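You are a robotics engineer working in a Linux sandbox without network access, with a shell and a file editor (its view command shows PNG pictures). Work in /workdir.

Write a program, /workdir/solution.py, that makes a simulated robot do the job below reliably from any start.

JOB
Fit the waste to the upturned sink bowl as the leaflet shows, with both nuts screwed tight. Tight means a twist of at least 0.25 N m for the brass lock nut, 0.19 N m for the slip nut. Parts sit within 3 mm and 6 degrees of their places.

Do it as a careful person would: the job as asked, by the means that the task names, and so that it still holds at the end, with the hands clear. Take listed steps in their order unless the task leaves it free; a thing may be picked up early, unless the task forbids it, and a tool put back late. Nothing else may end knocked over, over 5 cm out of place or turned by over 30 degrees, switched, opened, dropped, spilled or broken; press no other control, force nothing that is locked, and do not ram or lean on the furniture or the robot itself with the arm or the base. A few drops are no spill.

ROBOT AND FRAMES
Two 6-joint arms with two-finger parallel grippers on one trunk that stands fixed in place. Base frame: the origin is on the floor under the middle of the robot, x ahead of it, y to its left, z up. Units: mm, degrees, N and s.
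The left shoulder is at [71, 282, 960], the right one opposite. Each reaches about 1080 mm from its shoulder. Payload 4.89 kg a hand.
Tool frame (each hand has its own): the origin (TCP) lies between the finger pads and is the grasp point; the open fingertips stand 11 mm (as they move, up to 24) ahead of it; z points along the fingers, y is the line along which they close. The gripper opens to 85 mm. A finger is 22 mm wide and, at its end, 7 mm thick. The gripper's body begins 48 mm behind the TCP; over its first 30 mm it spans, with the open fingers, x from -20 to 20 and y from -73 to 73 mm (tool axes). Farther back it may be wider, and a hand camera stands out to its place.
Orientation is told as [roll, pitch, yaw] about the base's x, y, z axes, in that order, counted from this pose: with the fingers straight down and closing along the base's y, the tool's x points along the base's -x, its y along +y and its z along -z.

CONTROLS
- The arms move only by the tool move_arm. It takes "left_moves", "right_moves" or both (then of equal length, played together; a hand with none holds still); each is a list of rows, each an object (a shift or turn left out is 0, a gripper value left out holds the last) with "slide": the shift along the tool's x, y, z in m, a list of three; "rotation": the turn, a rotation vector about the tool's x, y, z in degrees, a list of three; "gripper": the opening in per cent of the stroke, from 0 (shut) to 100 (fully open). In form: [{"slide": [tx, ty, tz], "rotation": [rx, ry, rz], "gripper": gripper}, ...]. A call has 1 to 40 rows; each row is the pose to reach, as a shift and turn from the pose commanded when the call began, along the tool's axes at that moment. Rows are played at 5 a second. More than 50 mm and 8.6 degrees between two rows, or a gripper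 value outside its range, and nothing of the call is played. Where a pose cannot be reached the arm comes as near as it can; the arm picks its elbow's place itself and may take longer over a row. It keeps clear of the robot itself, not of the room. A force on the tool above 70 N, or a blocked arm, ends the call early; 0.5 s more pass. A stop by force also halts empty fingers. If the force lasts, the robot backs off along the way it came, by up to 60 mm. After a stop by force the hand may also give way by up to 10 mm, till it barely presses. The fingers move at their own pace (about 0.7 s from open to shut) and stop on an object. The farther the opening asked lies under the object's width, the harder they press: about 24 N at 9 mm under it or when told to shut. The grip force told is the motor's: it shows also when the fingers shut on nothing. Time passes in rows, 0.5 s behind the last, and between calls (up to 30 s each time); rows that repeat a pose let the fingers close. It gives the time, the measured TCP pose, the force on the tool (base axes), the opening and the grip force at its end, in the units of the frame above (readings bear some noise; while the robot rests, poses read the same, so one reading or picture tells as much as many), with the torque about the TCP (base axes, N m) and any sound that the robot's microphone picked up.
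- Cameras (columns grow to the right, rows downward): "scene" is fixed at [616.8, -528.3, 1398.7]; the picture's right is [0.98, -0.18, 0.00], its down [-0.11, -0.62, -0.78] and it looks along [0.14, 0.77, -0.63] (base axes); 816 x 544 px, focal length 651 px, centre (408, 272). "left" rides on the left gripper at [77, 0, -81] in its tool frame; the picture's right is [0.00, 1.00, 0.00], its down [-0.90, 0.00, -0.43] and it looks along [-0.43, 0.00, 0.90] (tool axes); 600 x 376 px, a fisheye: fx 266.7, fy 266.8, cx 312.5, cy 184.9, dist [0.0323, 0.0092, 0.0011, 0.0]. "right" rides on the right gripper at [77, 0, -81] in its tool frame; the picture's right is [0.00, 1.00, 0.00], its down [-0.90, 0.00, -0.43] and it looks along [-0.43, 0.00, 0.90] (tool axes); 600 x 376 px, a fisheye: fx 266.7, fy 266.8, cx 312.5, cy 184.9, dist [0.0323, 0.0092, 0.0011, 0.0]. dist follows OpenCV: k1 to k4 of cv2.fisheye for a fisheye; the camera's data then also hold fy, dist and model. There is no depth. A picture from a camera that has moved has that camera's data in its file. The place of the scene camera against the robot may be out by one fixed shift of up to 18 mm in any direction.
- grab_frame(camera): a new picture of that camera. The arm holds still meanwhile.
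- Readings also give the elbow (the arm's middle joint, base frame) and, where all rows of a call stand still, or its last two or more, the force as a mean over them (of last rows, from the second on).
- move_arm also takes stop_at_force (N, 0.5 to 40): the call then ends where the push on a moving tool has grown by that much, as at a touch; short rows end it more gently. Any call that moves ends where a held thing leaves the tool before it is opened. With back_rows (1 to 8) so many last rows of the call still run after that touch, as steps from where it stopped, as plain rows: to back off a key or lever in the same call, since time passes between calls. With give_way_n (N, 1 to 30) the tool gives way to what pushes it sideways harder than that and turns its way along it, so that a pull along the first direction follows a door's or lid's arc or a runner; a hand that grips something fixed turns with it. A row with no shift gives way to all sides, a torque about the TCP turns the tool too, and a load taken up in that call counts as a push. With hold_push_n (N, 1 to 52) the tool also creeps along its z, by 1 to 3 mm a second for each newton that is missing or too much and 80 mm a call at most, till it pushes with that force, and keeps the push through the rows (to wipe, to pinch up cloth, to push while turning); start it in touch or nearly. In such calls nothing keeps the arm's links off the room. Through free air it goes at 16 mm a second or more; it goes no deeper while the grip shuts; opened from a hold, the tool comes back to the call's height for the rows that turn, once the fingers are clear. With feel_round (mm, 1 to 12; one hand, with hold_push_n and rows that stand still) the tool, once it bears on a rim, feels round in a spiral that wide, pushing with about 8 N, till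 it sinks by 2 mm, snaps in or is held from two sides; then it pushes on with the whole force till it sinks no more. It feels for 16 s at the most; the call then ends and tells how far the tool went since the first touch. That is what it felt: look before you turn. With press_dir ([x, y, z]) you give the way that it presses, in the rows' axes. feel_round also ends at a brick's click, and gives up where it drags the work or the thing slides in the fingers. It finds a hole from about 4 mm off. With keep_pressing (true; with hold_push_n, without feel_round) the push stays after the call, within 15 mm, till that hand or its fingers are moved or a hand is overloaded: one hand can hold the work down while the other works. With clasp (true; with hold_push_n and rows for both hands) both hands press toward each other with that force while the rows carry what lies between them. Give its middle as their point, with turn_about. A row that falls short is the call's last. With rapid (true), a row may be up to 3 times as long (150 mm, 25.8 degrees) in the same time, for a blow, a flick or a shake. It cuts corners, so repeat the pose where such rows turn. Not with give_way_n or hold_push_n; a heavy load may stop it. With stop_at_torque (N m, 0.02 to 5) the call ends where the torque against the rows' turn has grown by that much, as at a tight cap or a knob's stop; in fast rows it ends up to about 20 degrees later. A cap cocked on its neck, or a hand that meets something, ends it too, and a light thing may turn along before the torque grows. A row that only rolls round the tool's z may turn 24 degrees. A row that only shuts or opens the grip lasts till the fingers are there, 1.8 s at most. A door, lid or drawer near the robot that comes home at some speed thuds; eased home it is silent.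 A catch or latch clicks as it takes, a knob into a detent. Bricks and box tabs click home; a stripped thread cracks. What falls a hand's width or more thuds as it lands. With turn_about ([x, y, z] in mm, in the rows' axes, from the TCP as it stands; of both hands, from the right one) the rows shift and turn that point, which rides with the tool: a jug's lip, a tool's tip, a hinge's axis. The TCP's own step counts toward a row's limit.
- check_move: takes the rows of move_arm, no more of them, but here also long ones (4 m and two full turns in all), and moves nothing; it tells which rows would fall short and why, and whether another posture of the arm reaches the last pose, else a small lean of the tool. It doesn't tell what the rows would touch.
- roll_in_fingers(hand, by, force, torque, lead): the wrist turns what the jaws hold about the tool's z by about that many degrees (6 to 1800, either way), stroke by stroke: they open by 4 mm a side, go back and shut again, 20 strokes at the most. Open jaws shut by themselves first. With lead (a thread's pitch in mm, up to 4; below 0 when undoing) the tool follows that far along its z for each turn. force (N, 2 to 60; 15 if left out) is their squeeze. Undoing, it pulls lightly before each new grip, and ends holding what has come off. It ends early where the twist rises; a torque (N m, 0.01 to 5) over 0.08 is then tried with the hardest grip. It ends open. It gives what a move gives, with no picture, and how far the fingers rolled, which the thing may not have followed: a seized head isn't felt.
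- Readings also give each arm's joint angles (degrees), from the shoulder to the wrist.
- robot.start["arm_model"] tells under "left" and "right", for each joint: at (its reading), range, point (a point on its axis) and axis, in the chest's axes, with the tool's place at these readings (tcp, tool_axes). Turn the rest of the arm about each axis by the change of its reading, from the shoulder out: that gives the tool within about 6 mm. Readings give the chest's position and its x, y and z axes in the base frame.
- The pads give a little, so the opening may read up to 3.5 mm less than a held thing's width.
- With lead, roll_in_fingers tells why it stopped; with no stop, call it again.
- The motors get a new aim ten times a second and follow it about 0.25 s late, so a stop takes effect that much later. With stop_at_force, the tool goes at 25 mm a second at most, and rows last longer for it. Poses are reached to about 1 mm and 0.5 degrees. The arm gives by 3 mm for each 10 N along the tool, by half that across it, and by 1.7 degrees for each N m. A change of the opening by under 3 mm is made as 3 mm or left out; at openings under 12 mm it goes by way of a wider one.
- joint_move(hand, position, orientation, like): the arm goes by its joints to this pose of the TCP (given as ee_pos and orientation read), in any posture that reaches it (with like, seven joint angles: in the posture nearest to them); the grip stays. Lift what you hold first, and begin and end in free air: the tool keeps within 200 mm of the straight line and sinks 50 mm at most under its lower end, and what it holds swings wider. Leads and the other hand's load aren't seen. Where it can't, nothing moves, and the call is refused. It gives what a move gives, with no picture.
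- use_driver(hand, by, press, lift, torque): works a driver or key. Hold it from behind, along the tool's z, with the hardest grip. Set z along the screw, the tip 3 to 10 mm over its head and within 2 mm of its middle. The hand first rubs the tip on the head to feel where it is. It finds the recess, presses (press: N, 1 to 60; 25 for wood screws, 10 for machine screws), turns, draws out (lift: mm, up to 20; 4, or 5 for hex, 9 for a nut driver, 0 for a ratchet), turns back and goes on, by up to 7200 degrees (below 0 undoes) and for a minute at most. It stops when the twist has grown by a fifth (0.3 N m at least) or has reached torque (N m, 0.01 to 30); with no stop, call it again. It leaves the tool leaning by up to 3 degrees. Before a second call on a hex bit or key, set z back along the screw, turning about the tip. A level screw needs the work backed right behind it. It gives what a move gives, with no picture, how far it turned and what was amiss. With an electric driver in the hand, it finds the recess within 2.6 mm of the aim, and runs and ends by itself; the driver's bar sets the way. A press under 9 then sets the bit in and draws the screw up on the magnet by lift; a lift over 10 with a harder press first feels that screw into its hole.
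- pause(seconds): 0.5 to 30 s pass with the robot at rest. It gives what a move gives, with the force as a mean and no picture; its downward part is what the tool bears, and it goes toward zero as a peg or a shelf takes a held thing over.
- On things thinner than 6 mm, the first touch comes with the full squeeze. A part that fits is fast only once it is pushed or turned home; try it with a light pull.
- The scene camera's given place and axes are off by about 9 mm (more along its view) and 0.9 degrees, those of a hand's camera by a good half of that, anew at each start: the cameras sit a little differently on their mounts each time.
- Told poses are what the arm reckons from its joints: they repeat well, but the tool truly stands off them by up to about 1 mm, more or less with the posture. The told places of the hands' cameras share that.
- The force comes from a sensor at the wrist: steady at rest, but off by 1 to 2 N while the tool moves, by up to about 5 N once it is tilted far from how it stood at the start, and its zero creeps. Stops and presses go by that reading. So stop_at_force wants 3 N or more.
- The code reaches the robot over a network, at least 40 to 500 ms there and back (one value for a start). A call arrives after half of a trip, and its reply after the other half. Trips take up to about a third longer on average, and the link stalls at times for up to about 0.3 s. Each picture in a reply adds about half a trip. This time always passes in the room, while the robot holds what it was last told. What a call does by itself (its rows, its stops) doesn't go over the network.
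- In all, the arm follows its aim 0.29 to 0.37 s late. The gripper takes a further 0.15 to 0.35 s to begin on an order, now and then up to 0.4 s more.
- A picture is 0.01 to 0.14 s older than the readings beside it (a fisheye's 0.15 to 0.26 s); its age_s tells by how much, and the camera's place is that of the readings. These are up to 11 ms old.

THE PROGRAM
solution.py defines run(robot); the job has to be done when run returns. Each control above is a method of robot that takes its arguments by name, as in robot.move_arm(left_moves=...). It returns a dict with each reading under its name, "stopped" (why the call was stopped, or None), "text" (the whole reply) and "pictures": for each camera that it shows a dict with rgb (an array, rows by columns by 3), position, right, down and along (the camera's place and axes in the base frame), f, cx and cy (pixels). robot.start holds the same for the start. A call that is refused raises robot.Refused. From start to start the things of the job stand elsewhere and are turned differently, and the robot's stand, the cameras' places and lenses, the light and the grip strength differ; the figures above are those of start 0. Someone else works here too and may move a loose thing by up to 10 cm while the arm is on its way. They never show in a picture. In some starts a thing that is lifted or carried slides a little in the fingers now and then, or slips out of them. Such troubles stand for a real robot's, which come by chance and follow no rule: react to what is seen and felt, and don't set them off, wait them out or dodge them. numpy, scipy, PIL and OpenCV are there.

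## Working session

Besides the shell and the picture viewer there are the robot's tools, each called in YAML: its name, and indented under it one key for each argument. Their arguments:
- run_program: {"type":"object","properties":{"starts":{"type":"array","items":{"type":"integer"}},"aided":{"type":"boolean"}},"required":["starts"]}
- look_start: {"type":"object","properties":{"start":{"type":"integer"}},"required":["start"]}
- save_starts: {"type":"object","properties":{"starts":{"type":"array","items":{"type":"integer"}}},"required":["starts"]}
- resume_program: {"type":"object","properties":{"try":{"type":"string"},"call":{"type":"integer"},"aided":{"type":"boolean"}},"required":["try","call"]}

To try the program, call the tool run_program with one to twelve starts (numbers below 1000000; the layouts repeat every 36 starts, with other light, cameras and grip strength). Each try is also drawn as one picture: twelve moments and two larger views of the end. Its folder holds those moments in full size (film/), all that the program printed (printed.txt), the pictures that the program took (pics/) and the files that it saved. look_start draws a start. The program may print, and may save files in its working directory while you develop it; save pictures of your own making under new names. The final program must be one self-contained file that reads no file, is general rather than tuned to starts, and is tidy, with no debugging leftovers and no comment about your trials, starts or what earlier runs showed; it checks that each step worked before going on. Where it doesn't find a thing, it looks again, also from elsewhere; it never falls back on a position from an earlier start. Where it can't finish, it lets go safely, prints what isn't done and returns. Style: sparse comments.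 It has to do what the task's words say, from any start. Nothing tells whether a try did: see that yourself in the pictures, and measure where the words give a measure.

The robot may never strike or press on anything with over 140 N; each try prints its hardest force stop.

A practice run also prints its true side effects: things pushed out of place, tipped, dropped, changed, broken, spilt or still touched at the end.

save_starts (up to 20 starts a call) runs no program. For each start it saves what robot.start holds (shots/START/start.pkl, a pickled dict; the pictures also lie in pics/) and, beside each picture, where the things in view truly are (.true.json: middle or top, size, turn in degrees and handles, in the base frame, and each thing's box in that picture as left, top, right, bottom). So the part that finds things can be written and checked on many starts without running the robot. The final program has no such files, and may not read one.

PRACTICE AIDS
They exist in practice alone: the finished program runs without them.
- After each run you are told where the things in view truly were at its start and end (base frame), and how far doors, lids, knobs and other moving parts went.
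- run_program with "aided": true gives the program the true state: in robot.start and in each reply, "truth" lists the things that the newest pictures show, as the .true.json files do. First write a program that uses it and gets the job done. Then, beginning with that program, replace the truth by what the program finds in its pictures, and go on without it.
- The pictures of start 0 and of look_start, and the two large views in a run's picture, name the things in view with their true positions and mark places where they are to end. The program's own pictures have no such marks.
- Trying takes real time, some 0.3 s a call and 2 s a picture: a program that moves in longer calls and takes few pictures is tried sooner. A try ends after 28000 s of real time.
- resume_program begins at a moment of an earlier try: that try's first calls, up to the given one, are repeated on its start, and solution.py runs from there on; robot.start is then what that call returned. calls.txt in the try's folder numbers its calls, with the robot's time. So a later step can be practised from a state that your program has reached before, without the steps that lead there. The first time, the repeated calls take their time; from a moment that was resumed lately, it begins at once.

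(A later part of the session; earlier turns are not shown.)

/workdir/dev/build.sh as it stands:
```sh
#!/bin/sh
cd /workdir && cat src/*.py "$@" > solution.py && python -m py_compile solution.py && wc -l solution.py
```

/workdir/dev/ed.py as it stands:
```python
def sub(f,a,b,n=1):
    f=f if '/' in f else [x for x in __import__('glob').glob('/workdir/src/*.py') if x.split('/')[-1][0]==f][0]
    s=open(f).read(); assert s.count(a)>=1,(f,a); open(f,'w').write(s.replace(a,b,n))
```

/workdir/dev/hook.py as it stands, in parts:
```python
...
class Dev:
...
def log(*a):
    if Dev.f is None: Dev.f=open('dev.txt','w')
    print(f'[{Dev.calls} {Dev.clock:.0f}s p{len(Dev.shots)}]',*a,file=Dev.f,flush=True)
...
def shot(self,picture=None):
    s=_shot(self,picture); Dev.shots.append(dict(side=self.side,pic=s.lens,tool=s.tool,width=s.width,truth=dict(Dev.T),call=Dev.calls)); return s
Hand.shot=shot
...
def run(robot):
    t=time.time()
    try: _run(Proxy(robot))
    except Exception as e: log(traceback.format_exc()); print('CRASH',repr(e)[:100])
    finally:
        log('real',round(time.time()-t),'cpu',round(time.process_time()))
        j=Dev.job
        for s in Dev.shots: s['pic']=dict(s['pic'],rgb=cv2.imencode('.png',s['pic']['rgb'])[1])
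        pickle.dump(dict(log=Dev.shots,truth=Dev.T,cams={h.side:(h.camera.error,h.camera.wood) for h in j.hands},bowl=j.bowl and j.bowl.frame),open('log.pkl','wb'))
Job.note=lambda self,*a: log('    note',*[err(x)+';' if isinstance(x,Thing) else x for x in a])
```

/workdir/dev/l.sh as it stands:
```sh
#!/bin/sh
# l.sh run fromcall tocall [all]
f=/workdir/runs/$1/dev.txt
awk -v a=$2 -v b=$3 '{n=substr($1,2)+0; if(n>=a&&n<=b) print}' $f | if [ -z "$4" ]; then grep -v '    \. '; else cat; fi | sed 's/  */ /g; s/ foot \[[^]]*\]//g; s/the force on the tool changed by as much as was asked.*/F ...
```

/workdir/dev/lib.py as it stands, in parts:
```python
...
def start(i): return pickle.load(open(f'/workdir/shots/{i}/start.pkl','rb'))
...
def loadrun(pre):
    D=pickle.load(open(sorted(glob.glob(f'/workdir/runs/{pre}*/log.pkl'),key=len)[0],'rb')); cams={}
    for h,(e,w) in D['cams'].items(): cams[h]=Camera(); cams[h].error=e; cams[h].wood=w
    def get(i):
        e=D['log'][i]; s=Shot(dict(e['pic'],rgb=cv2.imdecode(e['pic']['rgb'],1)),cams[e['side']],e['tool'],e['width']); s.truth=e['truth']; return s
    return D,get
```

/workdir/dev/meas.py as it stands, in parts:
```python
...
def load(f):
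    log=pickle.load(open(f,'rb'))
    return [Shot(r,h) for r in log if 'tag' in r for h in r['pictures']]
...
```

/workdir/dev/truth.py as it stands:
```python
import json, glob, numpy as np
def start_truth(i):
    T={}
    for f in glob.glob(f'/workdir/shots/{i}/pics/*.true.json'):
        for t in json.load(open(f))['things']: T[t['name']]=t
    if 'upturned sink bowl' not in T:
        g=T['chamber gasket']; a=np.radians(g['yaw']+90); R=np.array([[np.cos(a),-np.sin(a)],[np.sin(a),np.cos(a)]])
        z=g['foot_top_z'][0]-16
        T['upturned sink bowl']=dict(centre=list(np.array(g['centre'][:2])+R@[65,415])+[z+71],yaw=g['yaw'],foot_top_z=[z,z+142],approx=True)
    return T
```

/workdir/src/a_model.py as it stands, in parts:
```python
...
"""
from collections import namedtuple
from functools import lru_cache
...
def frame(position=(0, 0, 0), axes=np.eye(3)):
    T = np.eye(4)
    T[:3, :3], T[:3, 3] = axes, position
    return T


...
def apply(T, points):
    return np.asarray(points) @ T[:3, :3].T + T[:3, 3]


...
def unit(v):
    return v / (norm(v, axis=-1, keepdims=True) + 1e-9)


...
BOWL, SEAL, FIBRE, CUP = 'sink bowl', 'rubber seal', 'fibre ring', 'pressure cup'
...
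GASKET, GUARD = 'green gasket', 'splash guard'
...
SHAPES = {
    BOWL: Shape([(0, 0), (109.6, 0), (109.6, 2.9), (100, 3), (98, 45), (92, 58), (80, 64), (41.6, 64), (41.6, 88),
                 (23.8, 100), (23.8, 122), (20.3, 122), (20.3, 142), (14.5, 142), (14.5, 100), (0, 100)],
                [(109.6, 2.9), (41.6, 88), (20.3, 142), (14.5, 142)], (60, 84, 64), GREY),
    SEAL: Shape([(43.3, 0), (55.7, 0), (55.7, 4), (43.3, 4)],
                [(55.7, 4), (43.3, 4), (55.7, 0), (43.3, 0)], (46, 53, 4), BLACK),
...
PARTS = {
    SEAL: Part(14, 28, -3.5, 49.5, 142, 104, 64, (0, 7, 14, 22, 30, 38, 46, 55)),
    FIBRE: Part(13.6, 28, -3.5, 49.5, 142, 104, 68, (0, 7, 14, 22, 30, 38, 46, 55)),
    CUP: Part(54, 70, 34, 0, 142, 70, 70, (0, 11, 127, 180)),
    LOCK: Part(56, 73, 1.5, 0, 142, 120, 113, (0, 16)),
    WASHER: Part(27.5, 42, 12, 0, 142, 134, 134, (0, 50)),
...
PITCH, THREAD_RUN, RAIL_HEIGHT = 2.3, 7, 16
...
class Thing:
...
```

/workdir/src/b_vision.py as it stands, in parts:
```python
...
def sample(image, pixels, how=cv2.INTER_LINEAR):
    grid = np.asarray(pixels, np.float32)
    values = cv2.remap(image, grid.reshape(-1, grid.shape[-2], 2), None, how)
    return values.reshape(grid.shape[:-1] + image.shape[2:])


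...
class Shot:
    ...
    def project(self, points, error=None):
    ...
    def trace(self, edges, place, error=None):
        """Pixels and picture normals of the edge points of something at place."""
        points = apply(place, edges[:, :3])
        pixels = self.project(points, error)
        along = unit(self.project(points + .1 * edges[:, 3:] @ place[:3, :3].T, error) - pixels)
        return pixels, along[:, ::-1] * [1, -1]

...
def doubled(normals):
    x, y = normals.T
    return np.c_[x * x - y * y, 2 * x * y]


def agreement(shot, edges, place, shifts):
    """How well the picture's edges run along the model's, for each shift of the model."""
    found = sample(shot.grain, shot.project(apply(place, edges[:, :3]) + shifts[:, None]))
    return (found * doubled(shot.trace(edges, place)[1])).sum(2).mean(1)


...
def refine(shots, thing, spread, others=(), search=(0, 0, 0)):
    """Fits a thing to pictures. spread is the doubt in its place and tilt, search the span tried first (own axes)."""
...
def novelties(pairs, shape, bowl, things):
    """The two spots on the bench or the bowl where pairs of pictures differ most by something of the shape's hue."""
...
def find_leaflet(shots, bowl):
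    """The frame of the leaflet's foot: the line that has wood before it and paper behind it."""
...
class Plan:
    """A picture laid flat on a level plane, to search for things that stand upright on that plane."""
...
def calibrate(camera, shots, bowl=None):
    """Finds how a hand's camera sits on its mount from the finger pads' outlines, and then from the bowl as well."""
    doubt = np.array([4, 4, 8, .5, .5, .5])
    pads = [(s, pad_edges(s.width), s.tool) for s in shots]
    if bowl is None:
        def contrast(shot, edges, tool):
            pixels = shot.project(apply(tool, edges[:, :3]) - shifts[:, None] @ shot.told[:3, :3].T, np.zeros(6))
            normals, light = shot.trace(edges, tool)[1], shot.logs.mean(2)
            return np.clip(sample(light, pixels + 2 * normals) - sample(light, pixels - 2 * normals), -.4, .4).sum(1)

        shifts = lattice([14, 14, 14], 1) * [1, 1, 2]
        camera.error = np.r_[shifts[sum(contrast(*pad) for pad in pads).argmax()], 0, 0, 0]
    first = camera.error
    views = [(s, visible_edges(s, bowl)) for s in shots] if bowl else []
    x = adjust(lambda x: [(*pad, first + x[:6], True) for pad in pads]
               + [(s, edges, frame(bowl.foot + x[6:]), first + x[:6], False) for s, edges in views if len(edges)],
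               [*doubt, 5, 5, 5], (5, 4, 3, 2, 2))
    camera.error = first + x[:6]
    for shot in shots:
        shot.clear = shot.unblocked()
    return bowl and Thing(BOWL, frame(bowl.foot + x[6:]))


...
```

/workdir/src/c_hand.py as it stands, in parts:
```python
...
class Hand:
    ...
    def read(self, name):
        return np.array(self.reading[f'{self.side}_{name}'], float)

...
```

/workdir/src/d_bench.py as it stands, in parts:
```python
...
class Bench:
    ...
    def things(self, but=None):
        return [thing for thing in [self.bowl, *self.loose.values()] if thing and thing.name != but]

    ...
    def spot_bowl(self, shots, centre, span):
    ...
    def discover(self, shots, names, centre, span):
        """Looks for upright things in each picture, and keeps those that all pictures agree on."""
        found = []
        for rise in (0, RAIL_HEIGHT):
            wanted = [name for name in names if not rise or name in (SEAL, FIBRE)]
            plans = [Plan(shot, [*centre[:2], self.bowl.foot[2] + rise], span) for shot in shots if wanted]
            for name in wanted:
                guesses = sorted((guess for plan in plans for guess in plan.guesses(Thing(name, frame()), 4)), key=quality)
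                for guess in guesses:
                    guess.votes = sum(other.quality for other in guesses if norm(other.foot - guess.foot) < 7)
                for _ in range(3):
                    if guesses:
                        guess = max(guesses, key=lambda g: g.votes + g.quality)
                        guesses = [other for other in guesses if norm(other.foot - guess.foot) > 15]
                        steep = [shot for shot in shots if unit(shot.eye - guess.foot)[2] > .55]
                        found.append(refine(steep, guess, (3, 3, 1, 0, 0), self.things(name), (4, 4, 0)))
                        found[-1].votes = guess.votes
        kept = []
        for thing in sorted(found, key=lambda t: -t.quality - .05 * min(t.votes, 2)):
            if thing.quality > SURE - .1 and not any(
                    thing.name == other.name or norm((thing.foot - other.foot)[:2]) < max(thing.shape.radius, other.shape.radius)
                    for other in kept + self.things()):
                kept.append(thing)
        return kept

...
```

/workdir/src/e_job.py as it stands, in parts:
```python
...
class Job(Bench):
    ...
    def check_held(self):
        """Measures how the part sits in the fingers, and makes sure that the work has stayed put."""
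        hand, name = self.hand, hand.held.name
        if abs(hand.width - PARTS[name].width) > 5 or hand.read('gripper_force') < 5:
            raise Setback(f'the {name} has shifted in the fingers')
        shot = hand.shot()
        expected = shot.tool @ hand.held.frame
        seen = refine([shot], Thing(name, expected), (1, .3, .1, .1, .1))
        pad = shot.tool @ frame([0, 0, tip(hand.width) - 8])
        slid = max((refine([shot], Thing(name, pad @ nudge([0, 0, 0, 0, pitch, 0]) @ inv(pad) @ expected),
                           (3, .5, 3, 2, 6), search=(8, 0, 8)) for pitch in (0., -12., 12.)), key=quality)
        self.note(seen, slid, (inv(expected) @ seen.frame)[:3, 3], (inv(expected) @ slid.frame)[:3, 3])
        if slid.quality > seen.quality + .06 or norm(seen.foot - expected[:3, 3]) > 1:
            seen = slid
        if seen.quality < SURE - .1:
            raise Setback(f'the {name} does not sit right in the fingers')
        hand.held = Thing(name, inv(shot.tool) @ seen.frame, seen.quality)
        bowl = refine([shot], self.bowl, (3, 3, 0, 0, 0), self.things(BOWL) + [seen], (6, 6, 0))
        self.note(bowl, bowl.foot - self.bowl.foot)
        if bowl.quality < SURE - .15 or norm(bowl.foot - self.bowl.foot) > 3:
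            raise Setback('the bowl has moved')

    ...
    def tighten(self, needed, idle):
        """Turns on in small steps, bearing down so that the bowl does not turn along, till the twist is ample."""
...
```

run_program:
  starts: [21,2,11,33,41,43,44,45,46,48]
  aided: true

```text
start 21: the program ran to its end; ended at 65 s after 28 calls; force stops 0; side effects: ws seal is still touched; picture: runs/021_start21/film.png
truly, at the start (base frame, mm): rubber seal middle [840.0, 161.0, 759.0], turned -98.0 degrees; fibre ring middle [982.0, 141.0, 758.0], turned -98.0 degrees; pressure cup middle [928.0, -289.0, 763.0], turned -97.0 degrees; flanged washer middle [830.0, -272.0, 751.0], turned -96.0 degrees; tail pipe middle [712.0, -294.0, 774.0], turned -130.0 degrees; brass lock nut middle [724.0, -220.0, 746.0], turned 91.0 degrees; slip nut middle [726.0, -62.0, 750.0], turned 76.0 degrees; chamber gasket middle [757.0, -476.0, 759.0], turned -99.0 degrees; gasket board middle [831.0, -487.0, 749.0], turned -99.0 degrees; knurled hub nut middle [663.0, -699.0, 752.0], turned -99.0 degrees; splash guard middle [911.0, -499.0, 768.0], turned -99.0 degrees; steel turntable middle [759.0, -714.0, 751.0], turned -99.0 degrees; ring board middle [911.0, 151.0, 749.0], turned -98.0 degrees; grind ring middle [886.0, -642.0, 758.0], turned -99.0 degrees
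truly, at the end (base frame, mm): rubber seal middle [884.0, -75.0, 905.0], turned -73.0 degrees; fibre ring middle [982.0, 141.0, 758.0], turned -98.0 degrees; pressure cup middle [928.0, -289.0, 763.0], turned -97.0 degrees; flanged washer middle [830.0, -272.0, 751.0], turned -96.0 degrees; tail pipe middle [712.0, -294.0, 774.0], turned -130.0 degrees; brass lock nut middle [724.0, -220.0, 746.0], turned 91.0 degrees; slip nut middle [726.0, -62.0, 750.0], turned 76.0 degrees; upturned sink bowl middle [884.0, -75.0, 812.0], turned -99.0 degrees; ring board middle [911.0, 151.0, 749.0], turned -98.0 degrees; sink waste leaflet middle [1129.0, -112.0, 874.0], turned -99.0 degrees
CRASH UnboundLocalError("cannot access local variable 'hand' where it is not associated with a value")

start 2: the simulator could not run this start; take another

start 11: the simulator could not run this start; take another

start 33: the program did not end by itself; ended at 36 s after 14 calls; force stops 0; side effects: none; picture: runs/021_start33/film.png
truly, at the start (base frame, mm): rubber seal middle [782.0, 314.0, 753.0], turned -69.0 degrees; fibre ring middle [917.0, 365.0, 752.0], turned -69.0 degrees; pressure cup middle [994.0, -106.0, 756.0], turned -92.0 degrees; flanged washer middle [875.0, -84.0, 744.0], turned -63.0 degrees; tail pipe middle [856.0, -165.0, 767.0], turned 107.0 degrees; brass lock nut middle [795.0, -65.0, 740.0], turned -75.0 degrees; slip nut middle [781.0, -171.0, 743.0], turned 96.0 degrees; chamber gasket middle [875.0, -295.0, 753.0], turned -83.0 degrees; ring board middle [850.0, 339.0, 743.0], turned -69.0 degrees; upturned sink bowl middle [888.0, 125.0, 806.0], turned -83.0 degrees; gasket board middle [949.0, -285.0, 743.0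], turned -83.0 degrees; knurled hub nut middle [844.0, -535.0, 746.0], turned -83.0 degrees
truly, at the end (base frame, mm): rubber seal middle [782.0, 314.0, 753.0], turned -69.0 degrees; fibre ring middle [917.0, 365.0, 752.0], turned -69.0 degrees; pressure cup middle [994.0, -106.0, 756.0], turned -92.0 degrees; flanged washer middle [875.0, -84.0, 744.0], turned -63.0 degrees; tail pipe middle [856.0, -165.0, 767.0], turned 107.0 degrees; brass lock nut middle [795.0, -65.0, 740.0], turned -75.0 degrees; slip nut middle [781.0, -171.0, 743.0], turned 96.0 degrees; upturned sink bowl middle [888.0, 125.0, 806.0], turned -83.0 degrees; ring board middle [850.0, 339.0, 743.0], turned -69.0 degrees; sink waste leaflet middle [1135.0, 156.0, 868.0], turned -83.0 degrees

start 41: the program ran to its end; ended at 69 s after 28 calls; force stops 0; side effects: ws seal is still touched; picture: runs/021_start41/film.png
truly, at the start (base frame, mm): rubber seal middle [755.0, 215.0, 757.0], turned -104.0 degrees; fibre ring middle [895.0, 181.0, 756.0], turned -104.0 degrees; pressure cup middle [861.0, -231.0, 760.0], turned -97.0 degrees; flanged washer middle [616.0, -107.0, 748.0], turned -46.0 degrees; tail pipe middle [828.0, -325.0, 771.0], turned -16.0 degrees; brass lock nut middle [648.0, -237.0, 744.0], turned 97.0 degrees; slip nut middle [752.0, -229.0, 747.0], turned -8.0 degrees; chamber gasket middle [698.0, -412.0, 757.0], turned -97.0 degrees; gasket board middle [772.0, -421.0, 747.0], turned -97.0 degrees; knurled hub nut middle [610.0, -638.0, 750.0], turned -97.0 degrees; splash guard middle [852.0, -431.0, 766.0], turned -97.0 degrees; steel turntable middle [706.0, -650.0, 748.0], turned -97.0 degrees; grind ring middle [831.0, -574.0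, 756.0], turned -97.0 degrees; ring board middle [825.0, 198.0, 747.0], turned -104.0 degrees; upturned sink bowl middle [813.0, -8.0, 810.0], turned -97.0 degrees
truly, at the end (base frame, mm): rubber seal middle [815.0, -8.0, 903.0], turned -112.0 degrees; fibre ring middle [895.0, 181.0, 756.0], turned -104.0 degrees; pressure cup middle [861.0, -231.0, 760.0], turned -97.0 degrees; flanged washer middle [616.0, -107.0, 748.0], turned -46.0 degrees; tail pipe middle [828.0, -325.0, 771.0], turned -16.0 degrees; brass lock nut middle [648.0, -237.0, 744.0], turned 97.0 degrees; slip nut middle [752.0, -229.0, 747.0], turned -8.0 degrees; upturned sink bowl middle [813.0, -8.0, 810.0], turned -97.0 degrees; ring board middle [825.0, 198.0, 747.0], turned -104.0 degrees; sink waste leaflet middle [1060.0, -38.0, 871.0], turned -97.0 degrees
CRASH UnboundLocalError("cannot access local variable 'hand' where it is not associated with a value")

start 43: the simulator could not run this start; take another

start 44: the program ran to its end; ended at 68 s after 28 calls; force stops 0; side effects: ws seal is still touched; picture: runs/021_start44/film.png
truly, at the start (base frame, mm): rubber seal middle [750.0, 242.0, 757.0], turned -91.0 degrees; fibre ring middle [894.0, 238.0, 756.0], turned -91.0 degrees; pressure cup middle [914.0, -196.0, 761.0], turned -82.0 degrees; flanged washer middle [961.0, -306.0, 748.0], turned -5.0 degrees; tail pipe middle [674.0, -49.0, 772.0], turned -53.0 degrees; brass lock nut middle [769.0, -177.0, 744.0], turned -83.0 degrees; slip nut middle [680.0, -177.0, 748.0], turned 2.0 degrees; chamber gasket middle [780.0, -404.0, 757.0], turned -88.0 degrees; gasket board middle [855.0, -402.0, 747.0], turned -88.0 degrees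; splash guard middle [935.0, -399.0, 766.0], turned -88.0 degrees; ring board middle [822.0, 240.0, 747.0], turned -91.0 degrees; knurled hub nut middle [727.0, -641.0, 750.0], turned -88.0 degrees; grind ring middle [936.0, -544.0, 756.0], turned -88.0 degrees; steel turntable middle [824.0, -638.0, 749.0], turned -88.0 degrees; upturned sink bowl middle [832.0, 13.0, 810.0], turned -88.0 degrees
truly, at the end (base frame, mm): rubber seal middle [832.0, 14.0, 904.0], turned -109.0 degrees; fibre ring middle [894.0, 238.0, 756.0], turned -91.0 degrees; pressure cup middle [914.0, -196.0, 761.0], turned -82.0 degrees; flanged washer middle [961.0, -306.0, 748.0], turned -5.0 degrees; tail pipe middle [674.0, -49.0, 772.0], turned -53.0 degrees; brass lock nut middle [769.0, -177.0, 744.0], turned -83.0 degrees; slip nut middle [680.0, -177.0, 748.0], turned 2.0 degrees; upturned sink bowl middle [832.0, 13.0, 810.0], turned -88.0 degrees; sink waste leaflet middle [1080.0, 20.0, 872.0], turned -88.0 degrees; ring board middle [822.0, 240.0, 747.0], turned -91.0 degrees
CRASH UnboundLocalError("cannot access local variable 'hand' where it is not associated with a value")

start 45: the program ran to its end; ended at 67 s after 28 calls; force stops 0; side effects: ws seal is still touched; picture: runs/021_start45/film.png
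truly, at the start (base frame, mm): rubber seal middle [664.0, 312.0, 763.0], turned -95.0 degrees; fibre ring middle [808.0, 299.0, 762.0], turned -95.0 degrees; pressure cup middle [838.0, -95.0, 766.0], turned -83.0 degrees; flanged washer middle [960.0, -173.0, 754.0], turned 68.0 degrees; tail pipe middle [784.0, -197.0, 777.0], turned -15.0 degrees; brass lock nut middle [707.0, -84.0, 750.0], turned -69.0 degrees; slip nut middle [707.0, -186.0, 753.0], turned -3.0 degrees; chamber gasket middle [752.0, -326.0, 763.0], turned -85.0 degrees; ring board middle [736.0, 305.0, 753.0], turned -95.0 degrees; gasket board middle [827.0, -319.0, 753.0], turned -85.0 degrees; upturned sink bowl middle [778.0, 93.0, 816.0], turned -85.0 degrees; splash guard middle [907.0, -312.0, 772.0], turned -85.0 degrees; knurled hub nut middle [715.0, -566.0, 756.0], turned -85.0 degrees; grind ring middle [917.0, -456.0, 762.0], turned -85.0 degrees; steel turntable middle [811.0, -557.0, 754.0], turned -85.0 degrees
truly, at the end (base frame, mm): rubber seal middle [777.0, 93.0, 909.0], turned -114.0 degrees; fibre ring middle [808.0, 299.0, 762.0], turned -95.0 degrees; pressure cup middle [838.0, -95.0, 766.0], turned -83.0 degrees; flanged washer middle [960.0, -173.0, 754.0], turned 68.0 degrees; tail pipe middle [784.0, -197.0, 777.0], turned -15.0 degrees; brass lock nut middle [707.0, -84.0, 750.0], turned -69.0 degrees; slip nut middle [707.0, -186.0, 753.0], turned -3.0 degrees; upturned sink bowl middle [778.0, 93.0, 816.0], turned -85.0 degrees; sink waste leaflet middle [1026.0, 116.0, 877.0], turned -85.0 degrees; ring board middle [736.0, 305.0, 753.0], turned -95.0 degrees; chamber gasket middle [752.0, -326.0, 763.0], turned -85.0 degrees; gasket board middle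 [827.0, -319.0, 753.0], turned -85.0 degrees; splash guard middle [907.0, -312.0, 772.0], turned -85.0 degrees
CRASH UnboundLocalError("cannot access local variable 'hand' where it is not associated with a value")

start 46: the program ran to its end; ended at 74 s after 29 calls; force stops 0; side effects: ws seal is still touched; picture: runs/021_start46/film.png
truly, at the start (base frame, mm): rubber seal middle [773.0, 18.0, 760.0], turned -99.0 degrees; fibre ring middle [915.0, -5.0, 759.0], turned -99.0 degrees; pressure cup middle [844.0, -462.0, 763.0], turned -104.0 degrees; flanged washer middle [860.0, -360.0, 751.0], turned -39.0 degrees; tail pipe middle [745.0, -378.0, 774.0], turned 150.0 degrees; brass lock nut middle [662.0, -354.0, 747.0], turned -103.0 degrees; slip nut middle [644.0, -432.0, 750.0], turned -130.0 degrees; chamber gasket middle [679.0, -579.0, 760.0], turned -101.0 degrees; ring board middle [844.0, 7.0, 750.0], turned -99.0 degrees; gasket board middle [753.0, -593.0, 750.0], turned -101.0 degrees; upturned sink bowl middle [819.0, -183.0, 813.0], turned -101.0 degrees; splash guard middle [831.0, -608.0, 769.0], turned -101.0 degrees
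truly, at the end (base frame, mm): rubber seal middle [818.0, -183.0, 907.0], turned -83.0 degrees; fibre ring middle [915.0, -5.0, 759.0], turned -99.0 degrees; pressure cup middle [844.0, -462.0, 763.0], turned -104.0 degrees; flanged washer middle [860.0, -360.0, 751.0], turned -39.0 degrees; tail pipe middle [745.0, -378.0, 774.0], turned 150.0 degrees; brass lock nut middle [662.0, -354.0, 747.0], turned -103.0 degrees; slip nut middle [644.0, -432.0, 750.0], turned -130.0 degrees; upturned sink bowl middle [819.0, -183.0, 813.0], turned -101.0 degrees; ring board middle [844.0, 7.0, 750.0], turned -99.0 degrees; sink waste leaflet middle [1064.0, -229.0, 875.0], turned -101.0 degrees
CRASH UnboundLocalError("cannot access local variable 'hand' where it is not associated with a value")

start 48: the program ran to its end; ended at 73 s after 29 calls; force stops 0; side effects: ws seal is still touched; picture: runs/021_start48/film.png
truly, at the start (base frame, mm): rubber seal middle [754.0, 30.0, 763.0], turned -98.0 degrees; fibre ring middle [896.0, 9.0, 762.0], turned -98.0 degrees; pressure cup middle [834.0, -456.0, 767.0], turned 2.0 degrees; flanged washer middle [660.0, -172.0, 755.0], turned -148.0 degrees; tail pipe middle [734.0, -461.0, 778.0], turned -101.0 degrees; brass lock nut middle [726.0, -360.0, 750.0], turned 98.0 degrees; slip nut middle [636.0, -443.0, 754.0], turned 170.0 degrees; chamber gasket middle [669.0, -599.0, 763.0], turned -101.0 degrees; upturned sink bowl middle [810.0, -203.0, 816.0], turned -101.0 degrees; ring board middle [825.0, 19.0, 753.0], turned -98.0 degrees; gasket board middle [743.0, -612.0, 753.0], turned -101.0 degrees
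truly, at the end (base frame, mm): rubber seal middle [809.0, -202.0, 910.0], turned -83.0 degrees; fibre ring middle [896.0, 9.0, 762.0], turned -98.0 degrees; pressure cup middle [834.0, -456.0, 767.0], turned 2.0 degrees; flanged washer middle [660.0, -172.0, 755.0], turned -148.0 degrees; tail pipe middle [734.0, -461.0, 778.0], turned -101.0 degrees; brass lock nut middle [726.0, -360.0, 750.0], turned 98.0 degrees; slip nut middle [636.0, -443.0, 754.0], turned 170.0 degrees; upturned sink bowl middle [810.0, -203.0, 816.0], turned -101.0 degrees; ring board middle [825.0, 19.0, 753.0], turned -98.0 degrees; sink waste leaflet middle [1054.0, -249.0, 878.0], turned -101.0 degrees
CRASH UnboundLocalError("cannot access local variable 'hand' where it is not associated with a value")
```

```bash
cd /workdir && python - <<'E'
exec(open('dev/ed.py').read())
sub('e','hand, name = self.hand, hand.held.name','hand, name = self.hand, self.hand.held.name')
sub('dev/hook.py',"'cpu',round(time.process_time()))","'cpu',round(time.process_time()),'MB',__import__('resource').getrusage(0).ru_maxrss//1024)")
E
cat runs/021_start33/printed.txt | tail -5; tail -3 runs/021_start33/dev.txt | cut -c1-200; free -m; cat /sys/fs/cgroup/memory.max /sys/fs/cgroup/memory.events 2>/dev/null; cat > dev/t15.py <<'E'
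exec(open('/workdir/dev/lib.py').read())
import tracemalloc,time
D,get=loadrun('019_start0'); tracemalloc.start()
def m(l,t=[time.process_time()]): print(l,[x>>20 for x in tracemalloc.get_traced_memory()],round(time.process_time()-t[0],1)); tracemalloc.reset_peak(); t[0]=time.process_time()
shots=[get(i) for i in range(2,8)]; m('shots')
calibrate(shots[0].camera,shots[:3]); m('calib')
class B(Bench):
    def __init__(s): pass
b=B(); b.fitted=[]; b.loose={}; b.bowl=Thing(BOWL,D['bowl'])
b.spot_bowl(shots[:1],b.bowl.foot,750); m('bowl')
find_leaflet(shots,b.bowl); m('leaf')
b.discover(shots,[*PARTS,GASKET,GUARD],b.bowl.foot,560); m('disc')
list(novelties([(s,s) for s in shots],SHAPES[SEAL],b.bowl,[b.bowl])); m('nov')
E
python dev/t15.py; grep -n "self.hand\b.*hand\.\|hand\.held" src/d_bench.py src/e_job.py | grep -v "self.hand.held" | cut -c1-120
```

```text
[13 35s p7]     . l 8  [814.2, 152.7, 1063.6] [0.0, -0.1, -19.3] F [0.14, -0.23, -0.08] T [0.03, 0.04, 0.01] w 85.0 g 0.0   
[14 35s p8] < spot_bowl sink bowl q0.86 foot [888.88 123.75 734.25] tilt 0.0 | err [ 0.9 -1.3 -0.7] true z 735 tilt 0 yaw -83 2s
[14 35s p8] > discover []
               total        used        free      shared  buff/cache   available
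Mem:            3984         353        3537          13         314        3630
Swap:              0           0           0
shots [65, 76] 0.2
calib [65, 260] 0.7
bowl [65, 295] 1.1
leaf [66, 76] 1.3
disc [66, 430] 20.4
nov [66, 104] 0.2
src/d_bench.py:29:        T, pieces = tool_frame(pose), gripper(round(width)) + ([hand.held.skin] if hand.held else [])
src/d_bench.py:58:        levels = (min if hand.held else max)(hand.aim[2], goal[2]) + np.arange(0, 330, 10)
src/d_bench.py:65:        if hand.held:
src/d_bench.py:76:        turns = sorted((-35, 35), key=lambda turn: abs(heading(target - self.hand.base) + turn - self.
src/d_bench.py:186:        self.use(self.hand if norm(spot - self.hand.base) < 900 else self.nearest(spot))
src/e_job.py:57:                            + 2 * (hand is not self.hand) + norm(thing.foot - hand.base) / 200)
src/e_job.py:117:        hand.held, self.origin = thing.at(inv(shot.tool) @ thing.frame), thing
src/e_job.py:118:        hand.held.frame[1, 3] = -side * part.aside
src/e_job.py:124:        pose = hand.pose_for(thing.frame @ inv(hand.held.frame))
src/e_job.py:155:        expected = shot.tool @ hand.held.frame
src/e_job.py:165:        hand.held = Thing(name, inv(shot.tool) @ seen.frame, seen.quality)
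src/e_job.py:189:            return self.holding_over(hand, hand.held, self.axis + offset, height)
src/e_job.py:199:                ring = tool_frame(end) @ hand.held.frame
src/e_job.py:200:                end = hand.pose_for(ring @ nudge([0, 0, 1, 7 * np.sign(hand.held.foot[1]), 0, 0]) @ inv
src/e_job.py:298:        if hand.held:
```

```bash
cd /workdir && python - <<'E'
exec(open('dev/ed.py').read())
sub('b','''    found = sample(shot.grain, shot.project(apply(place, edges[:, :3]) + shifts[:, None]))
    return (found * doubled(shot.trace(edges, place)[1])).sum(2).mean(1)
''','''    points, expected = apply(place, edges[:, :3]), doubled(shot.trace(edges, place)[1])
    return np.concatenate([(sample(shot.grain, shot.project(points + some)) * expected).sum(2).mean(1) for some in batches(shifts)])
''')
sub('b','''def agreement(''','''def batches(shifts):
    return np.array_split(shifts[:, None], len(shifts) // 500 + 1)


def agreement(''')
sub('b','''        def contrast(shot, edges, tool):
            pixels = shot.project(apply(tool, edges[:, :3]) - shifts[:, None] @ shot.told[:3, :3].T, np.zeros(6))
''','''        def contrast(shifts, shot, edges, tool):
            pixels = shot.project(apply(tool, edges[:, :3]) - shifts @ shot.told[:3, :3].T, np.zeros(6))
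''')
sub('b','''        camera.error = np.r_[shifts[sum(contrast(*pad) for pad in pads).argmax()], 0, 0, 0]
''','''        scores = np.concatenate([sum(contrast(some, *pad) for pad in pads) for some in batches(shifts)])
        camera.error = np.r_[shifts[scores.argmax()], 0, 0, 0]
''')
s=open('src/d_bench.py').read()
a=s.index('        found = []\n'); b=s.index('        kept = []')
s=s[:a]+'''        candidates, found = defaultdict(list), []
        for rise, shot in product((0, RAIL_HEIGHT) if {SEAL, FIBRE} & set(names) else (0,), shots):
            plan = Plan(shot, [*centre[:2], self.level + rise], span)
            for name in names:
                if not rise or name in (SEAL, FIBRE):
                    candidates[name, rise] += plan.guesses(Thing(name, frame()), 4)
        for guesses in candidates.values():
            votes = {guess: sum(other.quality for other in guesses if norm(other.foot - guess.foot) < 7) for guess in guesses}
            for _ in range(3):
                if guesses:
                    guess = max(guesses, key=lambda guess: votes[guess] + guess.quality)
                    guesses = [other for other in guesses if norm(other.foot - guess.foot) > 15]
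                    steep = [shot for shot in shots if unit(shot.eye - guess.foot)[2] > .55]
                    thing = refine(steep, guess, (3, 3, 1, 0, 0), self.things(guess.name), (4, 4, 0))
                    found.append((thing.quality + .05 * min(votes[guess], 2), thing))
'''+s[b:]
s=s.replace("for thing in sorted(found, key=lambda t: -t.quality - .05 * min(t.votes, 2)):","for _, thing in sorted(found, key=lambda pair: -pair[0]):")
open('src/d_bench.py','w').write(s)
sub('a','from collections import namedtuple','from collections import defaultdict, namedtuple')
sub('dev/hook.py',"Dev.shots.append(dict(side=self.side,pic=s.lens,","Dev.shots.append(dict(side=self.side,pic=dict(s.lens,rgb=cv2.imencode('.png',s.lens['rgb'])[1]),")
sub('dev/hook.py',"        for s in Dev.shots: s['pic']=dict(s['pic'],rgb=cv2.imencode('.png',s['pic']['rgb'])[1])\n","")
E
python dev/t15.py; dev/build.sh dev/hook.py
```

```text
shots [65, 76] 0.2
calib [65, 75] 1.0
bowl [65, 97] 0.9
leaf [66, 76] 1.3
disc [66, 153] 20.0
nov [66, 104] 0.2
1371 solution.py
```

run_program:
  starts: [21,2]
  aided: true

```text
start 21: the program ran to its end; ended at 832 s after 353 calls; force stops 0; side effects: none; picture: runs/022_start21/film.png
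truly, at the start (base frame, mm): rubber seal middle [840.0, 161.0, 759.0], turned -98.0 degrees; fibre ring middle [982.0, 141.0, 758.0], turned -98.0 degrees; pressure cup middle [928.0, -289.0, 763.0], turned -97.0 degrees; flanged washer middle [830.0, -272.0, 751.0], turned -96.0 degrees; tail pipe middle [712.0, -294.0, 774.0], turned -130.0 degrees; brass lock nut middle [724.0, -220.0, 746.0], turned 91.0 degrees; slip nut middle [726.0, -62.0, 750.0], turned 76.0 degrees; chamber gasket middle [757.0, -476.0, 759.0], turned -99.0 degrees; gasket board middle [831.0, -487.0, 749.0], turned -99.0 degrees; knurled hub nut middle [663.0, -699.0, 752.0], turned -99.0 degrees; splash guard middle [911.0, -499.0, 768.0], turned -99.0 degrees; steel turntable middle [759.0, -714.0, 751.0], turned -99.0 degrees; ring board middle [911.0, 151.0, 749.0], turned -98.0 degrees; grind ring middle [886.0, -642.0, 758.0], turned -99.0 degrees
truly, at the end (base frame, mm): rubber seal middle [886.0, -75.0, 807.0], turned -91.0 degrees; fibre ring middle [885.0, -75.0, 810.0], turned -145.0 degrees; pressure cup middle [887.0, -75.0, 833.0], turned -86.0 degrees; flanged washer middle [886.0, -75.0, 885.0], turned -85.0 degrees; tail pipe middle [886.0, -75.0, 918.0], turned -118.0 degrees; brass lock nut middle [886.0, -75.0, 859.0], turned 88.0 degrees; slip nut middle [886.0, -75.0, 883.0], turned 88.0 degrees
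Trying again: the part slipped out of the fingers.

start 2: the program ran to its end; ended at 880 s after 316 calls; force stops 0; side effects: none; picture: runs/022_start2/film.png
truly, at the start (base frame, mm): rubber seal middle [418.0, 99.0, 752.0], turned -40.0 degrees; fibre ring middle [510.0, 209.0, 751.0], turned -40.0 degrees; pressure cup middle [854.0, -15.0, 755.0], turned -25.0 degrees; flanged washer middle [641.0, -138.0, 743.0], turned 125.0 degrees; tail pipe middle [781.0, -98.0, 766.0], turned 139.0 degrees; brass lock nut middle [724.0, -177.0, 739.0], turned 89.0 degrees; slip nut middle [839.0, -147.0, 742.0], turned -49.0 degrees; sink waste leaflet middle [791.0, 258.0, 867.0], turned -37.0 degrees; upturned sink bowl middle [640.0, 60.0, 805.0], turned -37.0 degrees; ring board middle [464.0, 154.0, 742.0], turned -40.0 degrees
truly, at the end (base frame, mm): rubber seal middle [641.0, 60.0, 800.0], turned -61.0 degrees; fibre ring middle [641.0, 60.0, 803.0], turned -110.0 degrees; pressure cup middle [641.0, 59.0, 825.0], turned -29.0 degrees; flanged washer middle [641.0, 60.0, 877.0], turned 134.0 degrees; tail pipe middle [641.0, 60.0, 911.0], turned 148.0 degrees; brass lock nut middle [641.0, 60.0, 852.0], turned 93.0 degrees; slip nut middle [641.0, 60.0, 876.0], turned -16.0 degrees
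```

```bash
cd /workdir && cat > dev/sum.py <<'E'
# one line per run: truth check of the end state, times, events
import sys,glob,re,pickle,numpy as np
Z={'rubber seal':66,'fibre ring':69,'pressure cup':91.5,'brass lock nut':118,'flanged washer':143.5,'tail pipe':177,'slip nut':142}
for pre in sys.argv[1:]:
  for d in sorted(glob.glob(f'/workdir/runs/{pre}*')):
    try: txt=open(d+'/dev.txt').read(); T=pickle.load(open(d+'/log.pkl','rb'))['truth']
    except Exception: print(d,'no log'); continue
    s=d.split('_start')[1]
    if T:
        b=np.array(T['upturned sink bowl']['centre'])-[0,0,71]
        e=[(np.linalg.norm(T[n]['centre']-b-[0,0,z]),min(T[n]['tilt'],180-T[n]['tilt']),n) for n,z in Z.items() if n in T]
        s+=f" worst {max(e)[0]:.1f}mm {max(e)[2][:5]} tilt {max(x[1] for x in e)} flipped {[n for n in Z if n in T and T[n]['tilt']>90] or ''}"
    t=[int(m[1]) for m in re.finditer(r' (\d+)s p\d+\] (> fit|real)',txt)]
    ev={k:txt.count(v) for k,v in dict(slip='left the tool',miss='pick False',press='> press_ring',held='    held',find='> find [',reach='REACH',tight='> tighten').items()}
    tw=[max([float(x) for x in re.findall(r'T \[[^,]*,[^,]*, ([^\]]*)\]',m)]) for m in re.findall(r'> tighten.*?< tighten',txt,re.S)]
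    print(s,np.diff([0]+t).tolist(),' '.join(f'{k}{v}' for k,v in ev.items() if v),tw,txt.strip().split('real')[-1][:30])
E
python dev/sum.py 019 022; W=170 dev/l.sh 022_start21 0 400 | grep "inspect\|SETB\|identify " | head -12
```

```text
0 worst 1.5mm press tilt 0 flipped  [33, 162, 37, 94, 174, 38, 154, 179] slip1 miss2 press1 held8 find2 tight2 [0.47, 0.58]  980 cpu 51
13 worst 1.1mm press tilt 0 flipped  [42, 144, 38, 44, 184, 57, 43, 185] press1 held11 tight2 [0.47, 0.68]  852 cpu 45
21 worst 7.0mm slip  tilt 0 flipped  [35, 211, 62, 42, 181, 54, 40, 171] press4 held11 reach36 tight1 [0.48]  758 cpu 58
2 worst 1.1mm press tilt 0 flipped  [39, 193, 65, 51, 207, 51, 48, 226] press1 held8 tight2 [0.46, 0.35]  959 cpu 44 MB 283
21 worst 1.1mm press tilt 0 flipped  [35, 226, 65, 43, 207, 35, 41, 180] slip1 miss1 press1 held7 find2 tight2 [0.46, 0.4]  928 cpu 61 MB 320
[28 79s p13] < pick SETBACK the part slipped out of the fingers
[40 106s p18] > identify ['rubber seal']
[45 122s p20] < identify rubber seal q0.87 tilt 0.3 | err [ 0.2 -0.3 -0.6] true z 757 tilt 0 yaw -100 8s
[70 182s p28] < inspect rubber seal q0.84 tilt 9.4 | err [ 0.8 -0.6 -1. ] true z 808 tilt 10 yaw -90 2s
[96 261s p30] < inspect rubber seal q0.90 tilt 0.3 | err [ 1.1 -0.6 -0.4] true z 805 tilt 1 yaw -91 2s
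[125 326s p38] < inspect fibre ring q0.94 tilt 0.4 | err [ 1.3 -1. -0. ] true z 809 tilt 1 yaw -144 2s
[146 369s p44] < inspect pressure cup q0.72 tilt 0.7 | err [ 0.5 -1.6 0.8] true z 811 tilt 1 yaw -85 0s
[159 390s p49] > identify ['lock nut']
[163 398s p51] < identify lock nut q0.95 tilt 0.7 | err [ 0.4 -0.8 0.3] true z 741 tilt 0 yaw 90 3s
[183 435s p57] < inspect lock nut q0.88 tilt 0.4 | err [ 0.4 -0.9 0.3] true z 861 tilt 0 yaw 113 0s
[237 576s p59] < inspect lock nut q0.78 tilt 1.4 | err [ 0.4 -1.1 1.3] true z 854 tilt 0 yaw 88 0s
[257 611s p65] < inspect flanged washer q0.85 tilt 0.3 | err [ 0.5 -1.6 0.2] true z 875 tilt 0 yaw -84 0s
```

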